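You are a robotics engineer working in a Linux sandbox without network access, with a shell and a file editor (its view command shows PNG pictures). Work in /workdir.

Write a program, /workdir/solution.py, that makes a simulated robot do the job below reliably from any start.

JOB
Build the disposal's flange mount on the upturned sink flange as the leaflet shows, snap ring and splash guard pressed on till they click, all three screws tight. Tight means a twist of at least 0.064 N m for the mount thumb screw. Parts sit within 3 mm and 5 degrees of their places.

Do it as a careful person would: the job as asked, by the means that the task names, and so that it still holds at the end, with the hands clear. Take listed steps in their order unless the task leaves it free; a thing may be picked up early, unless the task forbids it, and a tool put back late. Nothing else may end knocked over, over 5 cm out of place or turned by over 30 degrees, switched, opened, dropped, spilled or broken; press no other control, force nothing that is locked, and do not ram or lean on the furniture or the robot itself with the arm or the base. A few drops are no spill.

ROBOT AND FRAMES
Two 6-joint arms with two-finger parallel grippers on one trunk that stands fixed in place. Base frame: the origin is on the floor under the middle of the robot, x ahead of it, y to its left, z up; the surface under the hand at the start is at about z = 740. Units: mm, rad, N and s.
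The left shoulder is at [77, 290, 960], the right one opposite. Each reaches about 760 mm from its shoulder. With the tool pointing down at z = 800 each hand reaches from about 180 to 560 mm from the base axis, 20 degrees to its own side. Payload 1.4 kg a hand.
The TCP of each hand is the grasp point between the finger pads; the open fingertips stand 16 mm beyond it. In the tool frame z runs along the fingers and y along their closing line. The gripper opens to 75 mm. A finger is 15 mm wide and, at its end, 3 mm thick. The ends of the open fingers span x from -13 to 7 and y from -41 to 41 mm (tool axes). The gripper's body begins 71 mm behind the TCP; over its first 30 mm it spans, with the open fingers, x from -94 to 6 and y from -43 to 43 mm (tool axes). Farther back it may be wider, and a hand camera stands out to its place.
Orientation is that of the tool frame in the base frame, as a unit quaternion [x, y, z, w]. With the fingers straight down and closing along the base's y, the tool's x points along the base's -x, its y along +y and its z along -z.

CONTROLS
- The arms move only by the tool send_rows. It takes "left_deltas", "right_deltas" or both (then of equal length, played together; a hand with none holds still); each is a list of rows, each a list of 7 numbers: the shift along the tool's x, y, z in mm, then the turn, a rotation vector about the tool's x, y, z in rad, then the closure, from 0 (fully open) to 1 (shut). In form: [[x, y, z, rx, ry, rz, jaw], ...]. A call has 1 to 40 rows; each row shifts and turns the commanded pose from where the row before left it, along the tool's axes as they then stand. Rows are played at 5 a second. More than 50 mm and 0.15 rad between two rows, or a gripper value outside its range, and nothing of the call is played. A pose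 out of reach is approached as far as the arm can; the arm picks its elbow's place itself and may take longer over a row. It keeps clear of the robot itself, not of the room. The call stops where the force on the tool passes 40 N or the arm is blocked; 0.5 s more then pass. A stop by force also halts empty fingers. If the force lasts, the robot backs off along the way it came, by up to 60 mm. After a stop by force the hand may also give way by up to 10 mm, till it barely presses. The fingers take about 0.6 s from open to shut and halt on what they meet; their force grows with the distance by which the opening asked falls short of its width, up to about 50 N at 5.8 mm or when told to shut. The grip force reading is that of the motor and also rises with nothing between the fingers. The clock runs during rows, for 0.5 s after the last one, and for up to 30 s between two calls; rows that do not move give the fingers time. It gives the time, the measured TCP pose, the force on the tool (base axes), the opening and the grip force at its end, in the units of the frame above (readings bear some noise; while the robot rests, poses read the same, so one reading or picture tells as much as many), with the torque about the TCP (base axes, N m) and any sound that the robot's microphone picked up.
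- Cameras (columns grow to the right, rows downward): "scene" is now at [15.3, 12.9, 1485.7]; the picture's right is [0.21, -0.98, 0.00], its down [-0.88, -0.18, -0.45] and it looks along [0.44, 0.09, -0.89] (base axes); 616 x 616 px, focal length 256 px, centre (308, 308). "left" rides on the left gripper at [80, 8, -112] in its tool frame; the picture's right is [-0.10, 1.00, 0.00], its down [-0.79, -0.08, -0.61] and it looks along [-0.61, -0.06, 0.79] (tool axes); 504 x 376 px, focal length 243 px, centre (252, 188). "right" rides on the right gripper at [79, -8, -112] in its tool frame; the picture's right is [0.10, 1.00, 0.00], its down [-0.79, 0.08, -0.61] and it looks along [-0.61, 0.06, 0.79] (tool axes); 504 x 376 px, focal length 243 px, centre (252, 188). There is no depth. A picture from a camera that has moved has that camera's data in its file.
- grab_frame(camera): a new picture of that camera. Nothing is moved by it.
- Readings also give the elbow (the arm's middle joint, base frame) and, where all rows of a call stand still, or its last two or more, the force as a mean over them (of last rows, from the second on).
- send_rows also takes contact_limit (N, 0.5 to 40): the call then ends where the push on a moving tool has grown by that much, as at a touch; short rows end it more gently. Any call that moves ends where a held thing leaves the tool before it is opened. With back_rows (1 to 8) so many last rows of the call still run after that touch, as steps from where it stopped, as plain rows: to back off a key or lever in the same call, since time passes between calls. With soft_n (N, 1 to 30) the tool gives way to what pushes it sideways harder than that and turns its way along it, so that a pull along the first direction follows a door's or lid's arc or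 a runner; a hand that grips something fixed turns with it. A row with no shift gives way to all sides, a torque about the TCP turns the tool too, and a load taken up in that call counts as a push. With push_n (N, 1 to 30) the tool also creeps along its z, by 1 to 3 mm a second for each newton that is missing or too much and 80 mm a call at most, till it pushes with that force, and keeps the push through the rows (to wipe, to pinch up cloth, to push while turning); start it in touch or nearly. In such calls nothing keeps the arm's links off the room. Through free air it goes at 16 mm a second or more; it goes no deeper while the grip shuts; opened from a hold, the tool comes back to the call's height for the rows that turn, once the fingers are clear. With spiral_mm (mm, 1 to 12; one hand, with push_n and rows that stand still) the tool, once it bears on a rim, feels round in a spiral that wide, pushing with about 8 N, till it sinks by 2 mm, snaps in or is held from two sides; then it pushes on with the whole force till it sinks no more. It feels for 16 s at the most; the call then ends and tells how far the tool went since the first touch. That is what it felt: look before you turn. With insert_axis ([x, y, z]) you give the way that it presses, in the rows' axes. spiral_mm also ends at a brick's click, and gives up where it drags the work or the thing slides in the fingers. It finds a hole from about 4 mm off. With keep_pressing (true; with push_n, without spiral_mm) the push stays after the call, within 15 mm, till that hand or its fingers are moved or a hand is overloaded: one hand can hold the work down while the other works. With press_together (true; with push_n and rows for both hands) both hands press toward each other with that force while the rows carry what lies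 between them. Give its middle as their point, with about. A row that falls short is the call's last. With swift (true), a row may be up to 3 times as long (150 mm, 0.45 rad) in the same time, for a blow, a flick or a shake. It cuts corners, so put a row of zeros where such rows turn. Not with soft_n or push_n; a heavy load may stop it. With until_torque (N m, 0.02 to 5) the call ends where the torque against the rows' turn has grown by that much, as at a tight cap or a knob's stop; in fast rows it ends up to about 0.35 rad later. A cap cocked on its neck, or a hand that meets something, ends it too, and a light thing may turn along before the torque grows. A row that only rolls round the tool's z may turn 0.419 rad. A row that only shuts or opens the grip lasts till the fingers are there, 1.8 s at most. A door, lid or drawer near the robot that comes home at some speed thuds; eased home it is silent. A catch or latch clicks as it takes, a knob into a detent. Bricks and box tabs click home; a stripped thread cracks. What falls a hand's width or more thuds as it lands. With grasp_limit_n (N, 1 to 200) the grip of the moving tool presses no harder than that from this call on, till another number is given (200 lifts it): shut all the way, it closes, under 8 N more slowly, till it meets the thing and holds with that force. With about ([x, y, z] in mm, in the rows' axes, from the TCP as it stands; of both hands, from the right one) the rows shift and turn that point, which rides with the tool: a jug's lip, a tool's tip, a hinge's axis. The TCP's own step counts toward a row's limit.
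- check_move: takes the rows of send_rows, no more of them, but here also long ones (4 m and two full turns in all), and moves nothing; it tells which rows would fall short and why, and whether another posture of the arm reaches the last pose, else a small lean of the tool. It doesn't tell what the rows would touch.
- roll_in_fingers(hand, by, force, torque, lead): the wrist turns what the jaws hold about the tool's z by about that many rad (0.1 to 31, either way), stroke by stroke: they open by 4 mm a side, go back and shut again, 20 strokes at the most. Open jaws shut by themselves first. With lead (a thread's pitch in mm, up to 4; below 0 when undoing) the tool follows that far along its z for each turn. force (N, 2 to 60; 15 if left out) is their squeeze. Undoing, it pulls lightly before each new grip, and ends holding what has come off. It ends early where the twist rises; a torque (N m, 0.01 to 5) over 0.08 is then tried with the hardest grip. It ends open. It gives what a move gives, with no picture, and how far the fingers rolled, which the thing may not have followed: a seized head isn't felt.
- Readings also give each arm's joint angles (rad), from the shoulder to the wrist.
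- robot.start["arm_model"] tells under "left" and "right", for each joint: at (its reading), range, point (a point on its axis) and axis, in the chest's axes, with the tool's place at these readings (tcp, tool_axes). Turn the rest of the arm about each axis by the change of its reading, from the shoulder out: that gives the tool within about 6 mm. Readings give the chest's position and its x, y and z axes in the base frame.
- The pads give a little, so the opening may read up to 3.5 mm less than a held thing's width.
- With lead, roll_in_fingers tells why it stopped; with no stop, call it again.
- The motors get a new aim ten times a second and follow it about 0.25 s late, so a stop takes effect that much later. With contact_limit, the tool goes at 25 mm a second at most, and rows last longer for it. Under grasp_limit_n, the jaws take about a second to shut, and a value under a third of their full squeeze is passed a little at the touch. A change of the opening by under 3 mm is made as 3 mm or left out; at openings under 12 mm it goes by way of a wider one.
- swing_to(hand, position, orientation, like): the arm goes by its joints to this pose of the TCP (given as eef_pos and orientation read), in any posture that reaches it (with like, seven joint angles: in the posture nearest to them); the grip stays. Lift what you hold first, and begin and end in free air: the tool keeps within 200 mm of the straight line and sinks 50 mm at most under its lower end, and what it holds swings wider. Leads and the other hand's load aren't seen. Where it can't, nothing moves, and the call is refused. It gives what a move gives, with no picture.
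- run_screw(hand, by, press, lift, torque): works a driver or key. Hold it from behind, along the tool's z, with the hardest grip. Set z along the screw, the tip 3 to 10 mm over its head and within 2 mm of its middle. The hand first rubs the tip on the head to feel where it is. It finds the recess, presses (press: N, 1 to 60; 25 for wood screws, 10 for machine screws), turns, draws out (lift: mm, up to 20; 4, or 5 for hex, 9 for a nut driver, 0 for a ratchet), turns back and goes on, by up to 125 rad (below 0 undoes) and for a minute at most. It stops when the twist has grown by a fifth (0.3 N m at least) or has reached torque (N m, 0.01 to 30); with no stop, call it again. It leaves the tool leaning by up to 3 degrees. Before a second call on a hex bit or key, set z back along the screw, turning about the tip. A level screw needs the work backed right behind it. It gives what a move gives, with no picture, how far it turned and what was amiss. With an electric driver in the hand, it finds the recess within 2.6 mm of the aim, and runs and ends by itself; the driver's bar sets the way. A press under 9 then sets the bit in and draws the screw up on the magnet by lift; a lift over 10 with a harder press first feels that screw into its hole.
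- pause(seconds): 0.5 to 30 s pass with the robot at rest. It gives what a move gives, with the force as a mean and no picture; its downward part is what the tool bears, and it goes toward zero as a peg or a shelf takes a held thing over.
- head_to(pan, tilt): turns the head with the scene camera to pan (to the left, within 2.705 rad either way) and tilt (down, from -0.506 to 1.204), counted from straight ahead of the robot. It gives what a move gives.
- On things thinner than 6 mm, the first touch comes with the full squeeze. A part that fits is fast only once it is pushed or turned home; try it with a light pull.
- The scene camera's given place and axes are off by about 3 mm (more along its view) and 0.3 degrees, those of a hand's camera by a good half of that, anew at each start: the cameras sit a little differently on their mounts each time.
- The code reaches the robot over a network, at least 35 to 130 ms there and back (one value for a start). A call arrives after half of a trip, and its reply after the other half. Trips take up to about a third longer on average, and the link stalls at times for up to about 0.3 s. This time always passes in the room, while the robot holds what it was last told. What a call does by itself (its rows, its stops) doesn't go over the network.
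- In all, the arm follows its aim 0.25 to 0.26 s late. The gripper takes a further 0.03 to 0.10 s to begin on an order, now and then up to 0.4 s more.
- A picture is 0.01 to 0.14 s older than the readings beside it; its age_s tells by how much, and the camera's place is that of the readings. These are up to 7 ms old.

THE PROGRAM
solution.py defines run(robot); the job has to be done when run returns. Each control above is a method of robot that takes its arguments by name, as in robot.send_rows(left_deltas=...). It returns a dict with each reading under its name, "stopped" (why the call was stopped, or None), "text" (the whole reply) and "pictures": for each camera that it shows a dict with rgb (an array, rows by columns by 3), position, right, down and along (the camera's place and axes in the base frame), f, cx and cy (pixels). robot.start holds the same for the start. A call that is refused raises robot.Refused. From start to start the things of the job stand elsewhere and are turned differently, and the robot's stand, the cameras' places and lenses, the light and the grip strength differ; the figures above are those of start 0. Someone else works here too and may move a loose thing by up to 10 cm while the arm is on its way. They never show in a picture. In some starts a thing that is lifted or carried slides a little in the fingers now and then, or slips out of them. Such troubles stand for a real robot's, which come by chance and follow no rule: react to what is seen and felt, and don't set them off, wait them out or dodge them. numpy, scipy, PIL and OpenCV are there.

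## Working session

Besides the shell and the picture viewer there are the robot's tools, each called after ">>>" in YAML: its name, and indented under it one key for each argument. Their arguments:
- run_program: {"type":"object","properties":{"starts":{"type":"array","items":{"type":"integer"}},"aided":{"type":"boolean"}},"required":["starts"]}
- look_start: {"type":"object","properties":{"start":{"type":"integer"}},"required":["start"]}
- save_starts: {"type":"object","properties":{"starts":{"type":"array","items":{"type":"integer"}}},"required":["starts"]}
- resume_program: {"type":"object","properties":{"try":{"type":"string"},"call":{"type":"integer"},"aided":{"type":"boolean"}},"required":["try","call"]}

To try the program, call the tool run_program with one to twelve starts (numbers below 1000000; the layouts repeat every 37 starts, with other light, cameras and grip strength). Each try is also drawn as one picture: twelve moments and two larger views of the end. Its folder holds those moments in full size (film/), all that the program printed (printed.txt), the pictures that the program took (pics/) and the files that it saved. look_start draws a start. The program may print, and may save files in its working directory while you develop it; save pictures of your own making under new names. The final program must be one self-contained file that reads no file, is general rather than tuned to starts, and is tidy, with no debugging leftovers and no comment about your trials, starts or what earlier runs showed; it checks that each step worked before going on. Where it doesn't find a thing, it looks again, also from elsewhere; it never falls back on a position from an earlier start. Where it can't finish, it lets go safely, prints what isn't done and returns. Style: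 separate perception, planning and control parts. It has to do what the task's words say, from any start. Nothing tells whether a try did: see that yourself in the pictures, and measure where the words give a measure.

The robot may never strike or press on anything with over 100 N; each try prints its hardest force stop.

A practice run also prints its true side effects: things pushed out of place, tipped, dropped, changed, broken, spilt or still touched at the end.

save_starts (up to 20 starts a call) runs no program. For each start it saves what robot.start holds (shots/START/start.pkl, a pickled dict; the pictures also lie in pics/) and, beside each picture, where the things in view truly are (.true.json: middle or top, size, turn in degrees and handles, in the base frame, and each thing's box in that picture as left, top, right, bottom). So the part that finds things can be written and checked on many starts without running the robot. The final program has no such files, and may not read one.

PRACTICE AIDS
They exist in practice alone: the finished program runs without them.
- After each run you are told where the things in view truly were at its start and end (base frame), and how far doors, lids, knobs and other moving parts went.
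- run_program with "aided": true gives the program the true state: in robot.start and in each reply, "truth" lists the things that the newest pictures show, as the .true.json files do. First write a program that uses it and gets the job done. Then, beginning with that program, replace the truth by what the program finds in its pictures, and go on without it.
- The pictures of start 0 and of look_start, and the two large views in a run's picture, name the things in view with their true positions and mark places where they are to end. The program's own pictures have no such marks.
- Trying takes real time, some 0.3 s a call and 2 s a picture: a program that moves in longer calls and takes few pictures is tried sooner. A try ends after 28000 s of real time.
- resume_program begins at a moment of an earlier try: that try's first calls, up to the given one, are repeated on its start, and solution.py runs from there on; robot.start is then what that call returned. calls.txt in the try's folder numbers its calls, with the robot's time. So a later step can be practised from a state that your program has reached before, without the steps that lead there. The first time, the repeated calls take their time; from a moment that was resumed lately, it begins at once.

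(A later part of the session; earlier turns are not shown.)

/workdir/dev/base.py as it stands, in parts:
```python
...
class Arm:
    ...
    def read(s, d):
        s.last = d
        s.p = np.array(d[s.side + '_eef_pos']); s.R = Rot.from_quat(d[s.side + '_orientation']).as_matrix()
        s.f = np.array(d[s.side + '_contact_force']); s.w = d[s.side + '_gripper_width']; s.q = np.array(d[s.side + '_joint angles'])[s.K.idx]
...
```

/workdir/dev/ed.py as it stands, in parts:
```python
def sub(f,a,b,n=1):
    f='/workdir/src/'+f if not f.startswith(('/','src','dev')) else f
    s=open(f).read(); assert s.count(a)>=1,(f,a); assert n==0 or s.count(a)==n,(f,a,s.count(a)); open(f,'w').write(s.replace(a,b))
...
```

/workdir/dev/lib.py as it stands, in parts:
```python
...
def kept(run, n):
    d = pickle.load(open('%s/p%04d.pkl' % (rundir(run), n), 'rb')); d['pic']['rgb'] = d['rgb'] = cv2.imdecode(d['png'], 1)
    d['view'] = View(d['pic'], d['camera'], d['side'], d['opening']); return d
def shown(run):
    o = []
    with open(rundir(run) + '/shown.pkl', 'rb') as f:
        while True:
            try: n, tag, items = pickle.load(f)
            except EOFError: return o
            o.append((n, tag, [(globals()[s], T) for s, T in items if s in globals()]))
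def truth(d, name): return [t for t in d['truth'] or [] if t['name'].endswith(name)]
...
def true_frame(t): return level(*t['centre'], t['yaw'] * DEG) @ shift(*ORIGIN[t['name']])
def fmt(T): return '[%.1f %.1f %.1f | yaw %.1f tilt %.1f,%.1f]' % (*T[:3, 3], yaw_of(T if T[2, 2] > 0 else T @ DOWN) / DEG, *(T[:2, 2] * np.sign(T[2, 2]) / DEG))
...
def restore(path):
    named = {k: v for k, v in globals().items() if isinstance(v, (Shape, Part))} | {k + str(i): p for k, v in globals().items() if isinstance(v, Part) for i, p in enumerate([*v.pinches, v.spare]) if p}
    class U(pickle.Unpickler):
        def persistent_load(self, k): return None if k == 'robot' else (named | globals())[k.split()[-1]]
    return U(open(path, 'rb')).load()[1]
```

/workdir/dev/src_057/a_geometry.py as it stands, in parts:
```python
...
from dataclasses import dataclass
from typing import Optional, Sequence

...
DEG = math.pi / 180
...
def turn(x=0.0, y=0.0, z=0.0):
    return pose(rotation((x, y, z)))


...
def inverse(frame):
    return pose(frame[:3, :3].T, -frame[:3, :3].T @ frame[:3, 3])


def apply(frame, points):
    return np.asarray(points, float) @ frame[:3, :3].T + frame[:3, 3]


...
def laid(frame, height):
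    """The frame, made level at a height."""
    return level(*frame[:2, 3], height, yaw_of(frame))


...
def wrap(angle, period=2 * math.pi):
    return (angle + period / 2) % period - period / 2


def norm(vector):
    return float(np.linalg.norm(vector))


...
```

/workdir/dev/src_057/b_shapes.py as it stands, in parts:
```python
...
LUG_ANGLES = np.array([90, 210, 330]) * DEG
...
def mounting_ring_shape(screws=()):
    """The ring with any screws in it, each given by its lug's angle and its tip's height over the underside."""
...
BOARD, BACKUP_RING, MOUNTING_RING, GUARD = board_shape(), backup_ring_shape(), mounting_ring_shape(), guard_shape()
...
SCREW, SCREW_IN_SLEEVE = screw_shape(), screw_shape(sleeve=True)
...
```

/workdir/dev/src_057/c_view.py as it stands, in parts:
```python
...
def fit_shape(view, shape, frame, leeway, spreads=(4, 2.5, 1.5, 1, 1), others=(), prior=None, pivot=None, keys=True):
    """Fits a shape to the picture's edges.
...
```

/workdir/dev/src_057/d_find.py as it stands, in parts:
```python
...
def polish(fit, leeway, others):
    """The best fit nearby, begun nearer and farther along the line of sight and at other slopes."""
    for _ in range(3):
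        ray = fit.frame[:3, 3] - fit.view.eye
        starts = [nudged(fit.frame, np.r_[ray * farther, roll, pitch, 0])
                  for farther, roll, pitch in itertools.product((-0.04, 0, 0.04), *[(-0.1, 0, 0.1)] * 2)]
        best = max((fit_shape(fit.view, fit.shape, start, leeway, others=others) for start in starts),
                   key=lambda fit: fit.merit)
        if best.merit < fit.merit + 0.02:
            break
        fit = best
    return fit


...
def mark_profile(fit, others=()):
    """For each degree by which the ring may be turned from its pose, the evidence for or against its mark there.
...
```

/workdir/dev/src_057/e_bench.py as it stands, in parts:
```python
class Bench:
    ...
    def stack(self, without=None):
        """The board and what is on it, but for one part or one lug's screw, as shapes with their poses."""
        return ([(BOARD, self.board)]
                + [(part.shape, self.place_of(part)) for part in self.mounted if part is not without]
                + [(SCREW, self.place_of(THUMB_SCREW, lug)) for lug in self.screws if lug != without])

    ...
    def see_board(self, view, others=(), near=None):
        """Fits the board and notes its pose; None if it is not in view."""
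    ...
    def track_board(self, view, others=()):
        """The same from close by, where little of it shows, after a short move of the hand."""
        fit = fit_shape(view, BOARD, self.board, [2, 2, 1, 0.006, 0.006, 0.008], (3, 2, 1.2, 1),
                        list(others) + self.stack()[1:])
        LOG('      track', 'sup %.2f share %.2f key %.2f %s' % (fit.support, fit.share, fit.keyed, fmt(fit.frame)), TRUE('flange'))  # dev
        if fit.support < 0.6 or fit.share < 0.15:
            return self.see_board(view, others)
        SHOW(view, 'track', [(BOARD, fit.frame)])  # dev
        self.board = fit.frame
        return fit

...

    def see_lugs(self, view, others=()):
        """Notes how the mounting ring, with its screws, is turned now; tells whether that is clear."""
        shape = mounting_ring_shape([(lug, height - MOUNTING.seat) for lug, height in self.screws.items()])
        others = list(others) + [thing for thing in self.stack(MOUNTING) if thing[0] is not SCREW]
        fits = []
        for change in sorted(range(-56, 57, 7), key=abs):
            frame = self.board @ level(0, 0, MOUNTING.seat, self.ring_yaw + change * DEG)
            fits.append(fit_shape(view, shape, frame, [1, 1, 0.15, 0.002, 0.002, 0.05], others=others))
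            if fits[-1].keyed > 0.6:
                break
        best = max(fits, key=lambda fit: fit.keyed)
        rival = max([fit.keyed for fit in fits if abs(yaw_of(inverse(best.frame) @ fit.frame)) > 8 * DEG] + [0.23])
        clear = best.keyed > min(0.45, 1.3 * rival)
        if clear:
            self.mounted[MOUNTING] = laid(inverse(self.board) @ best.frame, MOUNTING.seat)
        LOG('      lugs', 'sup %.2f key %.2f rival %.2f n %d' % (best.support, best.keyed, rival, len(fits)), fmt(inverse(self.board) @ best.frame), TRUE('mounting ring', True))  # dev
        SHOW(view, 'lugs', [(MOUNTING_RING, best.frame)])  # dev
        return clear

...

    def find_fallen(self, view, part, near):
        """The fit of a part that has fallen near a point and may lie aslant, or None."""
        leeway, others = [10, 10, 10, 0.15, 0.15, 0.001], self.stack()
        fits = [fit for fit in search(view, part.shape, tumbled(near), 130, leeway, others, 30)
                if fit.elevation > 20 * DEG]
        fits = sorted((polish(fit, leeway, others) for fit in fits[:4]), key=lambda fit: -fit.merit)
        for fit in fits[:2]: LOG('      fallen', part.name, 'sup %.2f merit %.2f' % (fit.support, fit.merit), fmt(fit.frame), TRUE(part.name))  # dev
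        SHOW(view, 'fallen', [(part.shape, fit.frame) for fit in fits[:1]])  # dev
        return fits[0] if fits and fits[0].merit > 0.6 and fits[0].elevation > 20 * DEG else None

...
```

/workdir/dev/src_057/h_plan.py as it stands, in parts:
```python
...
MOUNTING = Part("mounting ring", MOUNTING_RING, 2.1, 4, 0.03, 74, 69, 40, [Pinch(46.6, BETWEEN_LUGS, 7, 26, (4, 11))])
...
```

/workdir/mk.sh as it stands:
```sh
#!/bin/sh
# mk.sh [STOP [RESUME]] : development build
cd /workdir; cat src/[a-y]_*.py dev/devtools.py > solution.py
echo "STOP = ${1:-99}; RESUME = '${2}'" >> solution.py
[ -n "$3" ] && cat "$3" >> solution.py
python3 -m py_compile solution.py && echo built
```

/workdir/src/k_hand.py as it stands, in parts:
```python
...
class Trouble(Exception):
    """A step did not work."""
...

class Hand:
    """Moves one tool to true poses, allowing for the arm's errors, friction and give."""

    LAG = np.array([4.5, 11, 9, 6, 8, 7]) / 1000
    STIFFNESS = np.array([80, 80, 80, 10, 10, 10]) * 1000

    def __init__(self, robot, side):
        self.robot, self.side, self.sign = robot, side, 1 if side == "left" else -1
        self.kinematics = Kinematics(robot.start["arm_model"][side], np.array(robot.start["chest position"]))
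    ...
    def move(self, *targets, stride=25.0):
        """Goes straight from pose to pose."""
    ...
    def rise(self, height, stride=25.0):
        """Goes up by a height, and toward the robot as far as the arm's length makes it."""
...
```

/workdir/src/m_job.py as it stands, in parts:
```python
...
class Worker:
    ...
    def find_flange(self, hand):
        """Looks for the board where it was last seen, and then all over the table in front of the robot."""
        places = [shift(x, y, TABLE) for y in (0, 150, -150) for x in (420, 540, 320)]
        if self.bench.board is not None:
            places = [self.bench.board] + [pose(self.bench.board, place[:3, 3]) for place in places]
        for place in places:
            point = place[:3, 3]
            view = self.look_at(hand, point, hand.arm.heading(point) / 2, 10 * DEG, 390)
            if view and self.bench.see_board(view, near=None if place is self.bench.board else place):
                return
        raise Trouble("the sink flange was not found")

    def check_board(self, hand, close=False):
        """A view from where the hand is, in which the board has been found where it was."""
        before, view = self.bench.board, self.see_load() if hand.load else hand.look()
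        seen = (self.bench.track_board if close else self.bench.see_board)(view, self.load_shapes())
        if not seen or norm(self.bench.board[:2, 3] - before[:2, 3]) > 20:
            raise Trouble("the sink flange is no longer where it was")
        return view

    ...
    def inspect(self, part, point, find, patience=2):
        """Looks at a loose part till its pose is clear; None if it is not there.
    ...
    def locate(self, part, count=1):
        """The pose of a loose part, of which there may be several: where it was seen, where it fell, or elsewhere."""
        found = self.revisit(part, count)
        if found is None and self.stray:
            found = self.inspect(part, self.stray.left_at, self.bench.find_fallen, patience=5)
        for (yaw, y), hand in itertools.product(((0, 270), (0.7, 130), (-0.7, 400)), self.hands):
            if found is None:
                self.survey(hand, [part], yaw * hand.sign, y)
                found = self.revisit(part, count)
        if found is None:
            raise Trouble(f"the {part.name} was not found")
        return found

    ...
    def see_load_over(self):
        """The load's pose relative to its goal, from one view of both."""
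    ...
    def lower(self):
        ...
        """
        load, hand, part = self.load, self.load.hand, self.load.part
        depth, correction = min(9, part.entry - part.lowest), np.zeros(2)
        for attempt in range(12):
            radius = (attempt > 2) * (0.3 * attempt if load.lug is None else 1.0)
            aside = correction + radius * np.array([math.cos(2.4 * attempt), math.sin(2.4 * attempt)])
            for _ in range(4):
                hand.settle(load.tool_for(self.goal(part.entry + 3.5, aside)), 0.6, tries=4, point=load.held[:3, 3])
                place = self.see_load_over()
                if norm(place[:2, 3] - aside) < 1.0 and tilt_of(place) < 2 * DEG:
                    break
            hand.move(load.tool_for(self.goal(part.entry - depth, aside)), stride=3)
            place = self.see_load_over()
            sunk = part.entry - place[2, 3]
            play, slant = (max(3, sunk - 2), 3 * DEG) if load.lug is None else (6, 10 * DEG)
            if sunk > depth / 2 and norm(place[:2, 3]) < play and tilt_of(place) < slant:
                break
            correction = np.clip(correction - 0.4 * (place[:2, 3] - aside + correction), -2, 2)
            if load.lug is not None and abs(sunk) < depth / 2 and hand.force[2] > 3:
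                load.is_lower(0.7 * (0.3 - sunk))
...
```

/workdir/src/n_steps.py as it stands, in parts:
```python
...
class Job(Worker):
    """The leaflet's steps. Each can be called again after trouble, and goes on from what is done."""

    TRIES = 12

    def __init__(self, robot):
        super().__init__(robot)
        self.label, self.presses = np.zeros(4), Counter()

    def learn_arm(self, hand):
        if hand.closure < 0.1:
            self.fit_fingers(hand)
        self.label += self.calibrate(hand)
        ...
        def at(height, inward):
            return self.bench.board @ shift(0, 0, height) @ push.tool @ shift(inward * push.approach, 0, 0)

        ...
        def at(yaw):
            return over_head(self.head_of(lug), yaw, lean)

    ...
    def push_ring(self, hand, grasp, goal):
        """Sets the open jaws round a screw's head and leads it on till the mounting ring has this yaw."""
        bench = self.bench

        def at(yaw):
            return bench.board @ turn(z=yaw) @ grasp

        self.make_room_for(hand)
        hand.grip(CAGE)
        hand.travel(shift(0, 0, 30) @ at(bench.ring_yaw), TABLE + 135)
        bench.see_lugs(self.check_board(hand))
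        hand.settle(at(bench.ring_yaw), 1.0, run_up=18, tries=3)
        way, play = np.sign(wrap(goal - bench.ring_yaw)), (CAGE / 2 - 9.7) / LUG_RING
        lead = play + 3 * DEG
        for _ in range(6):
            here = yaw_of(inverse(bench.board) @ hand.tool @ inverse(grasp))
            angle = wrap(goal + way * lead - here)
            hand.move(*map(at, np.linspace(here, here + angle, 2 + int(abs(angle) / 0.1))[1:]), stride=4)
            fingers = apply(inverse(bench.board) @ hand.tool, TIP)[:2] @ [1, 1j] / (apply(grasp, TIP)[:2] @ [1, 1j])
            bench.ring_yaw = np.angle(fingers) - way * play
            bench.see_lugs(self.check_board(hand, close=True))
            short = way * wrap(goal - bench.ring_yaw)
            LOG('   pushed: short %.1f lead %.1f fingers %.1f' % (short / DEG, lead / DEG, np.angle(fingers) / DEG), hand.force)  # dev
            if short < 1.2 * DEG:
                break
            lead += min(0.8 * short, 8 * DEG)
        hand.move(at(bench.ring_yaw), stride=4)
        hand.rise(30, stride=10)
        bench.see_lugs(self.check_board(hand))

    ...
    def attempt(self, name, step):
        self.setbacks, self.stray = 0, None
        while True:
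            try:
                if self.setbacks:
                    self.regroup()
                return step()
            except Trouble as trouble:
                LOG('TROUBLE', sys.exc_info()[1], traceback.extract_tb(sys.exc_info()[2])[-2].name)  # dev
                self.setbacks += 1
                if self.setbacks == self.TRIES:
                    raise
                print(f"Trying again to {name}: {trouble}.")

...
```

View /workdir/m.png

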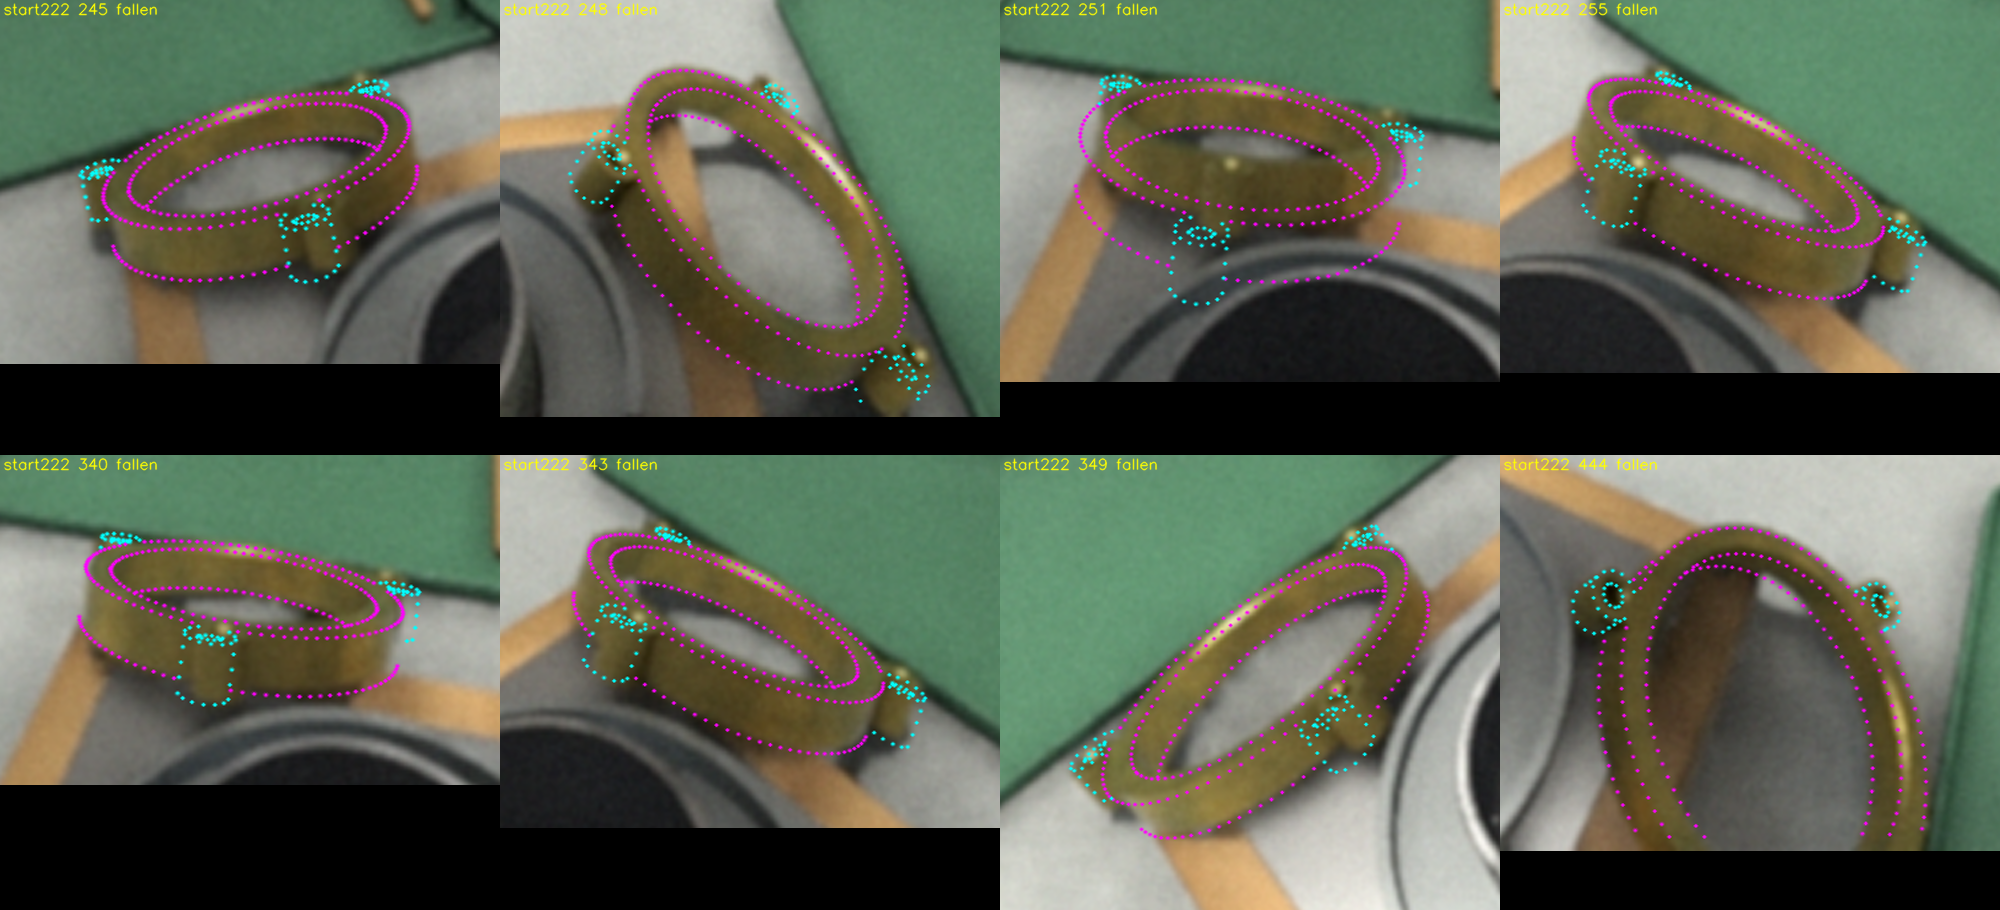

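```bash
cd /workdir && sed -n '/CHECKPOINT put on the fiber/,/CHECKPOINT put on the backup/p' runs/058_start227/out.txt | grep -v -E "settle|sway" | cut -c1-170 | head -60; grep -m2 -E " t(9[0-9]|1[0-9][0-9])\)" runs/040_start1/out.txt | cut -c1-200
```

```text
  66 CHECKPOINT put on the fiber gasket t=118
  66    pull [-79.87 -29.07  -0.  ]
  71       board sup 0.95 merit 0.91 [500.4 -23.2 739.4 | yaw -83.1 tilt -0.0,-0.2] TRUE (489 -24 740 y-83 t0)
  73    neck 4.0
  96    pulled [-81.35 -30.24   1.73]
 101       board sup 0.95 merit 0.92 [424.3 -51.9 740.1 | yaw -83.7 tilt 0.1,-0.2] TRUE (413 -53 740 y-83 t0)
 107       found fiber gasket sup 0.76 merit 0.76 [396.6 202.6 753.4 | yaw 0.0 tilt -1.6,-0.6] TRUE (385 201 751 y-73 t1)
 107       profile 287 peak 0.54 rival -0.05
 107    plan left 2.2 [71.3 0.0 20.4 | yaw 0.0 tilt -26.0,-0.0] turned False
 112       refit fiber gasket sup 0.80 first 0.80 share 0.42 [394.7 202.7 753.1 | yaw -72.6 tilt -2.3,1.7] TRUE (385 201 751 y-73 t1)
 115       refit fiber gasket sup 0.81 first 0.81 share 0.52 [394.9 203.7 752.9 | yaw -73.0 tilt -1.4,1.7] TRUE (385 201 751 y-73 t1)
 121       refit fiber gasket sup 0.72 first 0.72 share 0.59 [394.7 205.3 752.1 | yaw -72.7 tilt -1.8,2.4] TRUE (385 201 751 y-73 t1)
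 121    before grip miss [-0.39 -0.85  2.13]
 129       refit fiber gasket sup 0.72 first 0.72 share 0.60 [394.6 205.4 752.3 | yaw -72.8 tilt -1.8,2.7] TRUE (385 201 751 y-73 t1)
 129    before grip miss [-0.31  1.08  0.39]
 130    gripped 14.8
 134       slid: free fit taken 0.61 0.90
 134       held fiber gasket open 14.8 sup 0.90 slid [-3.88 -0.23  2.12 -0.62  3.63 -0.65] 
 134    goal 0.0 0.0
 139       held fiber gasket open 14.8 sup 0.86 slid [ 0.13  0.1   0.14  0.15 -0.23  0.03] TRUE (0 2 106 y-2 t1)
 139       board sup 0.86 merit 0.54 [421.9 -51.7 740.6 | yaw -82.4 tilt -0.4,0.2] TRUE (413 -53 740 y-83 t0)
 149       held fiber gasket open 14.8 sup 0.84 slid [ 0.1   0.11  0.13  0.07 -0.19 -0.05] TRUE (-3 0 78 y0 t1)
 149       track sup 0.49 share 0.26 key 0.38 [421.6 -53.1 740.4 | yaw -82.7 tilt -0.0,-0.1] TRUE (413 -53 740 y-83 t0)
 149       board None TRUE (413 -53 740 y-83 t0)
 149 TROUBLE the sink flange is no longer where it was see_load_over
 151    goal 0.0 0.0
 155       held fiber gasket open 14.8 sup 0.86 slid [ 0.2   0.16  0.31  0.08 -0.37  0.05] TRUE (-1 -2 104 y0 t1)
 155       board sup 0.87 merit 0.55 [422.1 -52.1 740.6 | yaw -82.3 tilt -0.4,0.2] TRUE (413 -53 740 y-83 t0)
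 161       held fiber gasket open 14.8 sup 0.87 slid [ 0.12  0.14  0.22  0.05 -0.25 -0.04] TRUE (-1 0 77 y0 t1)
 161       track sup 0.62 share 0.27 key 0.52 [421.7 -52.6 740.6 | yaw -82.7 tilt -0.0,-0.0] TRUE (413 -53 740 y-83 t0)
 161    over [-1.0 0.4 77.0 | yaw 0.6 tilt -0.0,-0.4] f [-0.3  0.   0.1]
 171       held fiber gasket open 14.8 sup 0.84 slid [ 0.14  0.18  0.4   0.07 -0.38  0.11] TRUE (0 1 79 y-1 t1)
 171       track sup 0.49 share 0.27 key 0.40 [421.5 -53.6 740.5 | yaw -82.6 tilt 0.1,-0.3] TRUE (413 -53 740 y-83 t0)
 171       board None TRUE (413 -53 740 y-83 t0)
 171 TROUBLE the sink flange is no longer where it was see_load_over
 177       held fiber gasket open 14.8 sup 0.87 slid [ 0.08  0.12  0.52 -0.11 -0.27  0.17] 
 194       board sup 0.89 merit 0.89 [426.0 -52.3 739.7 | yaw -83.7 tilt 0.4,-0.1] TRUE (413 -53 740 y-83 t0)
 200       found fiber gasket sup 0.79 merit 0.79 [397.5 204.1 753.8 | yaw -0.0 tilt -1.2,-0.5] TRUE (387 202 751 y-74 t1)
 200       profile 287 peak 0.48 rival -0.35
 200    plan left 2.2 [71.3 0.0 20.4 | yaw 0.0 tilt -26.0,-0.0] turned False
 205       refit fiber gasket sup 0.82 first 0.82 share 0.43 [395.3 202.4 753.1 | yaw -72.7 tilt -2.9,1.0] TRUE (387 202 751 y-74 t1)
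 208       refit fiber gasket sup 0.80 first 0.80 share 0.52 [396.1 204.2 752.5 | yaw -73.1 tilt -1.6,1.8] TRUE (387 202 751 y-74 t1)
 216       refit fiber gasket sup 0.74 first 0.74 share 0.59 [396.1 206.5 752.2 | yaw -72.9 tilt -1.8,2.6] TRUE (387 202 751 y-74 t1)
 216    before grip miss [-1.01 -0.77  1.37]
 217    gripped 14.8
 221       slid: free fit taken 0.58 0.90
 221       held fiber gasket open 14.8 sup 0.90 slid [-4.02 -0.68  2.12 -0.1   3.64  0.2 ] 
 221    goal 0.0 0.0
 226       held fiber gasket open 14.8 sup 0.84 slid [ 0.12  0.    0.08  0.04 -0.17 -0.07] TRUE (1 4 104 y-2 t1)
 226       board sup 0.85 merit 0.50 [421.5 -52.2 740.4 | yaw -83.5 tilt 0.3,0.4] TRUE (413 -53 740 y-83 t0)
 236       held fiber gasket open 14.8 sup 0.87 slid [ 0.05 -0.06  0.04 -0.03 -0.12 -0.19] TRUE (-2 0 76 y-1 t1)
 236       track sup 0.63 share 0.27 key 0.58 [421.7 -52.1 741.0 | yaw -83.1 tilt 0.1,0.2] TRUE (413 -53 740 y-83 t0)
 236    over [-1.1 0.1 75.7 | yaw -0.3 tilt 0.2,0.4] f [ 0.8  0.5 -0.3]
 246       held fiber gasket open 14.8 sup 0.86 slid [ 0.06 -0.04  0.12  0.02 -0.17 -0.2 ] TRUE (-1 2 79 y-1 t1)
 246       track sup 0.55 share 0.27 key 0.52 [421.6 -54.0 740.8 | yaw -82.8 tilt 0.0,-0.1] TRUE (413 -53 740 y-83 t0)
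 246       board None TRUE (413 -53 740 y-83 t0)
 246 TROUBLE the sink flange is no longer where it was see_load_over
 248    goal 0.0 0.0
 252       held fiber gasket open 14.8 sup 0.83 slid [ 0.12 -0.01  0.27  0.07 -0.22 -0.13] TRUE (-2 -1 101 y-1 t1)
 252       board sup 0.87 merit 0.53 [422.3 -52.4 740.5 | yaw -82.9 tilt -0.6,0.4] TRUE (413 -53 740 y-83 t0)
 774       found thumb screw sup 0.58 merit 0.58 [792.4 -151.6 744.9 | yaw -0.0 tilt -0.5,0.3] TRUE (410 91 782 y18 t0) (499 49 782 y27 t0) (567 -290 746 y-60 t180)
 776       found thumb screw sup 0.59 merit 0.59 [801.4 -132.6 742.7 | yaw 0.0 tilt -0.3,-0.2] TRUE (410 91 782 y18 t0) (499 49 782 y27 t0) (567 -290 746 y-60 t180)
```

```bash
cd /workdir && cat > dev/t29.py <<'EOF'
"""whole-circle lug search: near against far"""
exec(open('/workdir/dev/lib.py').read())
import re,random
random.seed(1); C=[]
for run in sorted(glob.glob('runs/058_start*')+glob.glob('runs/053_start*')):
    name=run.split('/')[1]; low=[]
    if name=='058_start228': continue
    for l in open(run+'/out.txt'):
        m=re.match(r' *(\d+) +lugs sup \S+ key (\S+) rival \S+ n 17',l)
        if m: low.append(int(m[1]))
    C+=[(name,n) for n in low]
print(len(C)); random.shuffle(C); C=[('058_start228',n) for n in (589,593,599,648,656)]+sorted(C[:70]); S={}; o=[]
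for run,n in C:
    if run not in S: S={run:shown(run)}
    items={t:i[0][1] for m,t,i in S[run] if m==n and i}; d=kept(run,n); board=items.get('track',items.get('board')); ring=items['lugs']
    tb=true_frame(truth(d,'flange')[0]); screws=[]
    for t in truth(d,'screw'):
        p=apply(inverse(ring)@board@inverse(tb),true_frame(t)[:3,3])
        if abs(norm(p[:2])-56.7)<4 and p[2]<9: screws.append((math.atan2(p[1],p[0]),p[2]))
    screws=[(LUG_ANGLES[np.abs(wrap(LUG_ANGLES-a)).argmin()],z) for a,z in screws]
    if not 0<len(screws)<3: continue
    shape=mounting_ring_shape(screws); others=[(BOARD,board)]+([(SCREW,items['held'])] if 'held' in items else []); t0=time.time()
    k={c:fit_shape(d['view'],shape,laid(ring,ring[2,3])*0+ring@turn(z=c*DEG),[1,1,.15,.002,.002,.05],others=others).keyed for c in range(-175,176,7)}
    near=max(v for c,v in k.items() if abs(c)<=56); far=max(v for c,v in k.items() if abs(c)>56)
    o.append((near,far))
    if far>near-0.1 or run=='058_start228': print(run,n,len(screws),'near %.2f far %.2f'%(near,far),'%.1fs'%(time.time()-t0))
print(len(o),np.percentile(np.array(o),[0,10,50,90,100],axis=0).T)
EOF
timeout 500 python3 dev/t29.py
```

```text
437
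058_start228 589 1 near 0.67 far 0.44 1.5s
058_start228 593 1 near 0.60 far 0.44 1.7s
058_start228 599 1 near 0.70 far 0.52 2.3s
058_start228 648 1 near 0.52 far 0.47 2.0s
058_start228 656 1 near 0.60 far 0.42 1.7s
053_start120 888 2 near 0.50 far 0.48 1.5s
053_start124 629 2 near 0.44 far 0.37 1.5s
053_start125 570 1 near 0.52 far 0.50 1.8s
053_start125 656 2 near 0.50 far 0.47 2.1s
053_start125 684 2 near 0.55 far 0.47 2.1s
053_start125 716 2 near 0.56 far 0.47 2.0s
053_start125 750 2 near 0.55 far 0.58 1.7s
053_start129 635 2 near 0.48 far 0.41 2.2s
053_start129 641 2 near 0.46 far 0.41 1.7s
053_start129 647 2 near 0.44 far 0.54 1.9s
053_start129 861 2 near 0.42 far 0.49 1.5s
053_start129 873 2 near 0.50 far 0.54 1.7s
053_start129 909 2 near 0.55 far 0.54 2.8s
053_start130 377 1 near 0.49 far 0.44 2.0s
053_start130 429 1 near 0.53 far 0.44 1.8s
053_start130 629 2 near 0.35 far 0.33 2.0s
053_start131 616 2 near 0.57 far 0.55 1.8s
053_start133 581 2 near 0.55 far 0.46 2.3s
058_start223 818 2 near 0.53 far 0.54 2.3s
058_start225 622 2 near 0.53 far 0.43 2.0s
058_start229 353 1 near 0.52 far 0.48 1.6s
058_start229 656 2 near 0.47 far 0.46 1.6s
058_start229 670 2 near 0.52 far 0.54 2.0s
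058_start230 660 2 near 0.50 far 0.43 2.3s
058_start230 723 2 near 0.57 far 0.54 2.3s
058_start232 513 1 near 0.52 far 0.45 1.1s
058_start232 531 1 near 0.51 far 0.43 1.2s
058_start232 601 1 near 0.58 far 0.50 1.5s
55 [[0.35 0.47 0.53 0.6  0.7 ]
 [0.31 0.36 0.44 0.54 0.58]]
```

```bash
cd /workdir && cp -r src dev/src_058 && cat > /tmp/fix.py <<'EOF'
exec(open('dev/ed.py').read())
# ring push
sub('src/e_bench.py','''    def see_lugs(self, view, others=()):
        """Notes how the mounting ring, with its screws, is turned now; tells whether that is clear."""
''','''    def see_lugs(self, view, others=(), changes=range(-56, 57, 7)):
        """Notes how the mounting ring, with its screws, is turned now; tells whether that is clear.

        The changes, in degrees, that it may have made must span less than the angle between two lugs.
        """
''')
sub('src/e_bench.py','for change in sorted(range(-56, 57, 7), key=abs):','for change in sorted(changes, key=abs):')
sub('src/n_steps.py','''            bench.ring_yaw = np.angle(fingers) - way * play
            bench.see_lugs(self.check_board(hand, close=True))
            short = way * wrap(goal - bench.ring_yaw)
''','''            bench.ring_yaw = led = np.angle(fingers) - way * play
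            bench.see_lugs(self.check_board(hand, close=True), changes=way * np.arange(-84, 22, 7))
            short, caged = way * wrap(goal - bench.ring_yaw), abs(wrap(led - bench.ring_yaw)) < 15 * DEG
''')
sub('src/n_steps.py','''            if short < 1.2 * DEG:
                break
''','''            if short < 1.2 * DEG or not caged:
                break
''')
sub('src/n_steps.py','''        hand.move(at(bench.ring_yaw), stride=4)
        hand.rise(30''','''        if caged:
            hand.move(at(bench.ring_yaw), stride=4)
        hand.rise(30''')
# tracking
sub('src/e_bench.py','''        if fit.support < 0.6 or fit.share < 0.15:
            return self.see_board(view, others)
''','''        if fit.support < 0.6 or fit.share < 0.15:
            found = self.see_board(view, others)
            if found or fit.support < 0.42 or fit.share < 0.15:
                return found
''')
# lowering
sub('src/m_job.py','''                place = self.see_load_over()
                if norm(place[:2, 3] - aside) < 1.0''','''                place = self.see_load_over()
                if place[2, 3] > part.entry + 18:
                    raise Trouble(f"something is in the way of the {part.name}")
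                if norm(place[:2, 3] - aside) < 1.0''')
# fallen parts
sub('src/d_find.py','start, leeway, others=others) for start in starts),','start, leeway, others=others, keys=False) for start in starts),')
sub('src/e_bench.py','def find_fallen(self, view, part, near):','def find_fallen(self, view, part, near, least=0.6):')
sub('src/e_bench.py','fits[0].merit > 0.6 and','fits[0].merit > least and')
sub('src/m_job.py','''        if found is None:
            raise Trouble(f"the {part.name} was not found")
''','''        if found is None and self.stray:
            found = self.inspect(part, self.stray.left_at, partial(self.bench.find_fallen, least=0.45), patience=7)
        if found is None:
            raise NotFound(f"the {part.name} was not found")
''')
sub('src/a_geometry.py','from typing','from functools import partial\nfrom typing')
sub('src/m_job.py','raise Trouble("the sink flange was not found")','raise NotFound("the sink flange was not found")')
sub('src/k_hand.py','''class Hand:''','''class NotFound(Trouble):
    """A whole search did not show a thing."""


class Hand:''')
sub('src/n_steps.py','    TRIES = 12\n','    TRIES, SEARCHES = 12, 3\n')
sub('src/n_steps.py','self.setbacks, self.stray = 0, None\n        while','self.setbacks, self.stray, searches = 0, None, 0\n        while')
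sub('src/n_steps.py','''                if self.setbacks == self.TRIES:''','''                searches += isinstance(trouble, NotFound)
                if self.setbacks == self.TRIES or searches == self.SEARCHES:''')
EOF
python3 /tmp/fix.py && ./mk.sh && cat > dev/t30.py <<'EOF'
exec(open('/workdir/dev/lib.py').read())
def SHOW(*a): pass
def TRUE(*a): return ''
j=restore('runs/058_start222/ck0195.pkl'); j.bench.board=[i[0][1] for n,t,i in shown('058_start222') if t=='board' and n<245][-1]
for n in (245,248,251,255,340,343,349,352,444,531):
    t0=time.time(); f=j.bench.find_fallen(kept('058_start222',n)['view'],MOUNTING,np.array([420,-25,800.]),0.0)
    print(n,f and ('%.2f el %.0f'%(f.merit,f.elevation/DEG),fmt(f.frame)),'%.1fs'%(time.time()-t0))
    if f: p=mark_profile(f,j.bench.stack()); print('      peak',p.argmax(),p.max().round(2))
EOF
python3 dev/t30.py; grep -n -E "^ *(2[0-9][0-9]) " runs/058_start222/calls.txt | sed -n 22,30p; ls runs/058_start228/ck* runs/058_start227/ck*
```

```text
built
245 ('0.46 el 23', '[422.6 -23.0 768.5 | yaw 0.9 tilt -2.4,-28.3]') 31.8s
      peak 4 0.13
248 ('0.54 el 35', '[419.7 -26.3 764.7 | yaw 0.6 tilt -1.4,-29.0]') 22.3s
      peak 6 0.13
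251 None 31.7s
255 ('0.45 el 20', '[417.6 -23.8 766.0 | yaw 0.4 tilt -1.1,-28.8]') 27.4s
      peak 36 -0.09
340 None 35.2s
343 ('0.45 el 20', '[418.3 -24.4 764.8 | yaw 0.4 tilt -1.5,-29.1]') 28.0s
      peak 32 -0.08
349 ('0.48 el 27', '[421.9 -23.8 767.0 | yaw 0.3 tilt -1.5,-28.2]') 25.3s
      peak 4 0.37
352 ('0.45 el 30', '[420.3 -28.4 762.8 | yaw 0.9 tilt -2.4,-28.9]') 21.8s
      peak 8 0.21
444 ('0.49 el 55', '[424.3 -25.8 759.9 | yaw 0.1 tilt -1.4,-26.7]') 20.2s
      peak 5 0.81
531 ('0.49 el 55', '[425.5 -25.5 757.8 | yaw 0.4 tilt -1.3,-26.3]') 16.4s
      peak 4 0.81
221:221 314.0 s pause
222:222 315.0 s pause
223:223 315.1 s grab_frame
224:224 318.6 s send_rows
225:225 321.4 s send_rows
226:226 322.1 s swing_to
227:227 323.1 s send_rows
228:228 326.8 s send_rows
229:229 327.6 s swing_to
runs/058_start227/ck0000.pkl
runs/058_start227/ck0033.pkl
runs/058_start227/ck0066.pkl
runs/058_start227/ck0333.pkl
runs/058_start227/ck0419.pkl
runs/058_start227/ck0472.pkl
runs/058_start227/ck0555.pkl
runs/058_start227/ck0604.pkl
runs/058_start227/ck0711.pkl
runs/058_start227/ck0758.pkl
runs/058_start227/ck0853.pkl
runs/058_start227/ck0915.pkl
runs/058_start227/ck1006.pkl
runs/058_start227/ck1048.pkl
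runs/058_start228/ck0000.pkl
runs/058_start228/ck0032.pkl
runs/058_start228/ck0065.pkl
runs/058_start228/ck0155.pkl
runs/058_start228/ck0230.pkl
runs/058_start228/ck0327.pkl
runs/058_start228/ck0411.pkl
runs/058_start228/ck0460.pkl
runs/058_start228/ck0566.pkl
```

```bash
cd /workdir && sed -i 's/least=0.45), patience=7/least=0.42), patience=7/' src/m_job.py && cat > dev/t31.py <<'EOF'
exec(open('/workdir/dev/lib.py').read())
def SHOW(*a): pass
def TRUE(*a): return ''
import cProfile,pstats
j=restore('runs/058_start222/ck0195.pkl'); j.bench.board=[i[0][1] for n,t,i in shown('058_start222') if t=='board' and n<245][-1]
v=kept('058_start222',248)['view']
cProfile.run('j.bench.find_fallen(v,MOUNTING,np.array([420,-25,800.]),0.0)','/tmp/p'); pstats.Stats('/tmp/p').sort_stats('cumtime').print_stats(16)
EOF
python3 dev/t31.py | cut -c1-150 | tail -24; uptime
```

```text
         2954873 function calls (2939465 primitive calls) in 32.091 seconds

   Ordered by: cumulative time
   List reduced from 237 to 16 due to restriction <16>

   ncalls  tottime  percall  cumtime  percall filename:lineno(function)
        1    0.000    0.000   32.091   32.091 {built-in method builtins.exec}
        1    0.000    0.000   32.091   32.091 <string>:1(<module>)
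        1    0.002    0.002   32.091   32.091 /workdir/src/e_bench.py:140(find_fallen)
9489/1713    0.020    0.000   30.441    0.018 {built-in method builtins.sorted}
        1    0.000    0.000   24.242   24.242 /workdir/src/d_find.py:37(search)
     2265    0.123    0.000   22.567    0.010 /workdir/src/d_find.py:39(<genexpr>)
      150    3.574    0.024   22.444    0.150 /workdir/src/d_find.py:7(likely_places)
      192    0.311    0.002    9.466    0.049 /workdir/src/c_view.py:143(fit_shape)
     2565    0.310    0.000    7.955    0.003 /workdir/src/c_view.py:71(expect)
        5    0.000    0.000    7.840    1.568 /workdir/src/e_bench.py:145(<genexpr>)
        4    0.001    0.000    7.839    1.960 /workdir/src/d_find.py:53(polish)
 1572/276    0.004    0.000    7.826    0.028 {built-in method builtins.max}
      168    0.002    0.000    7.825    0.047 /workdir/src/d_find.py:59(<genexpr>)
     3150    6.425    0.002    6.425    0.002 {built-in method numpy._core._multiarray_umath.c_einsum}
     2757    0.722    0.000    6.222    0.002 /workdir/src/b_shapes.py:85(edges)


 09:16:24 up 19:07,  0 users,  load average: 0.95, 0.84, 0.64
```

```bash
cd /workdir && ./mk.sh
```

```text
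built
```

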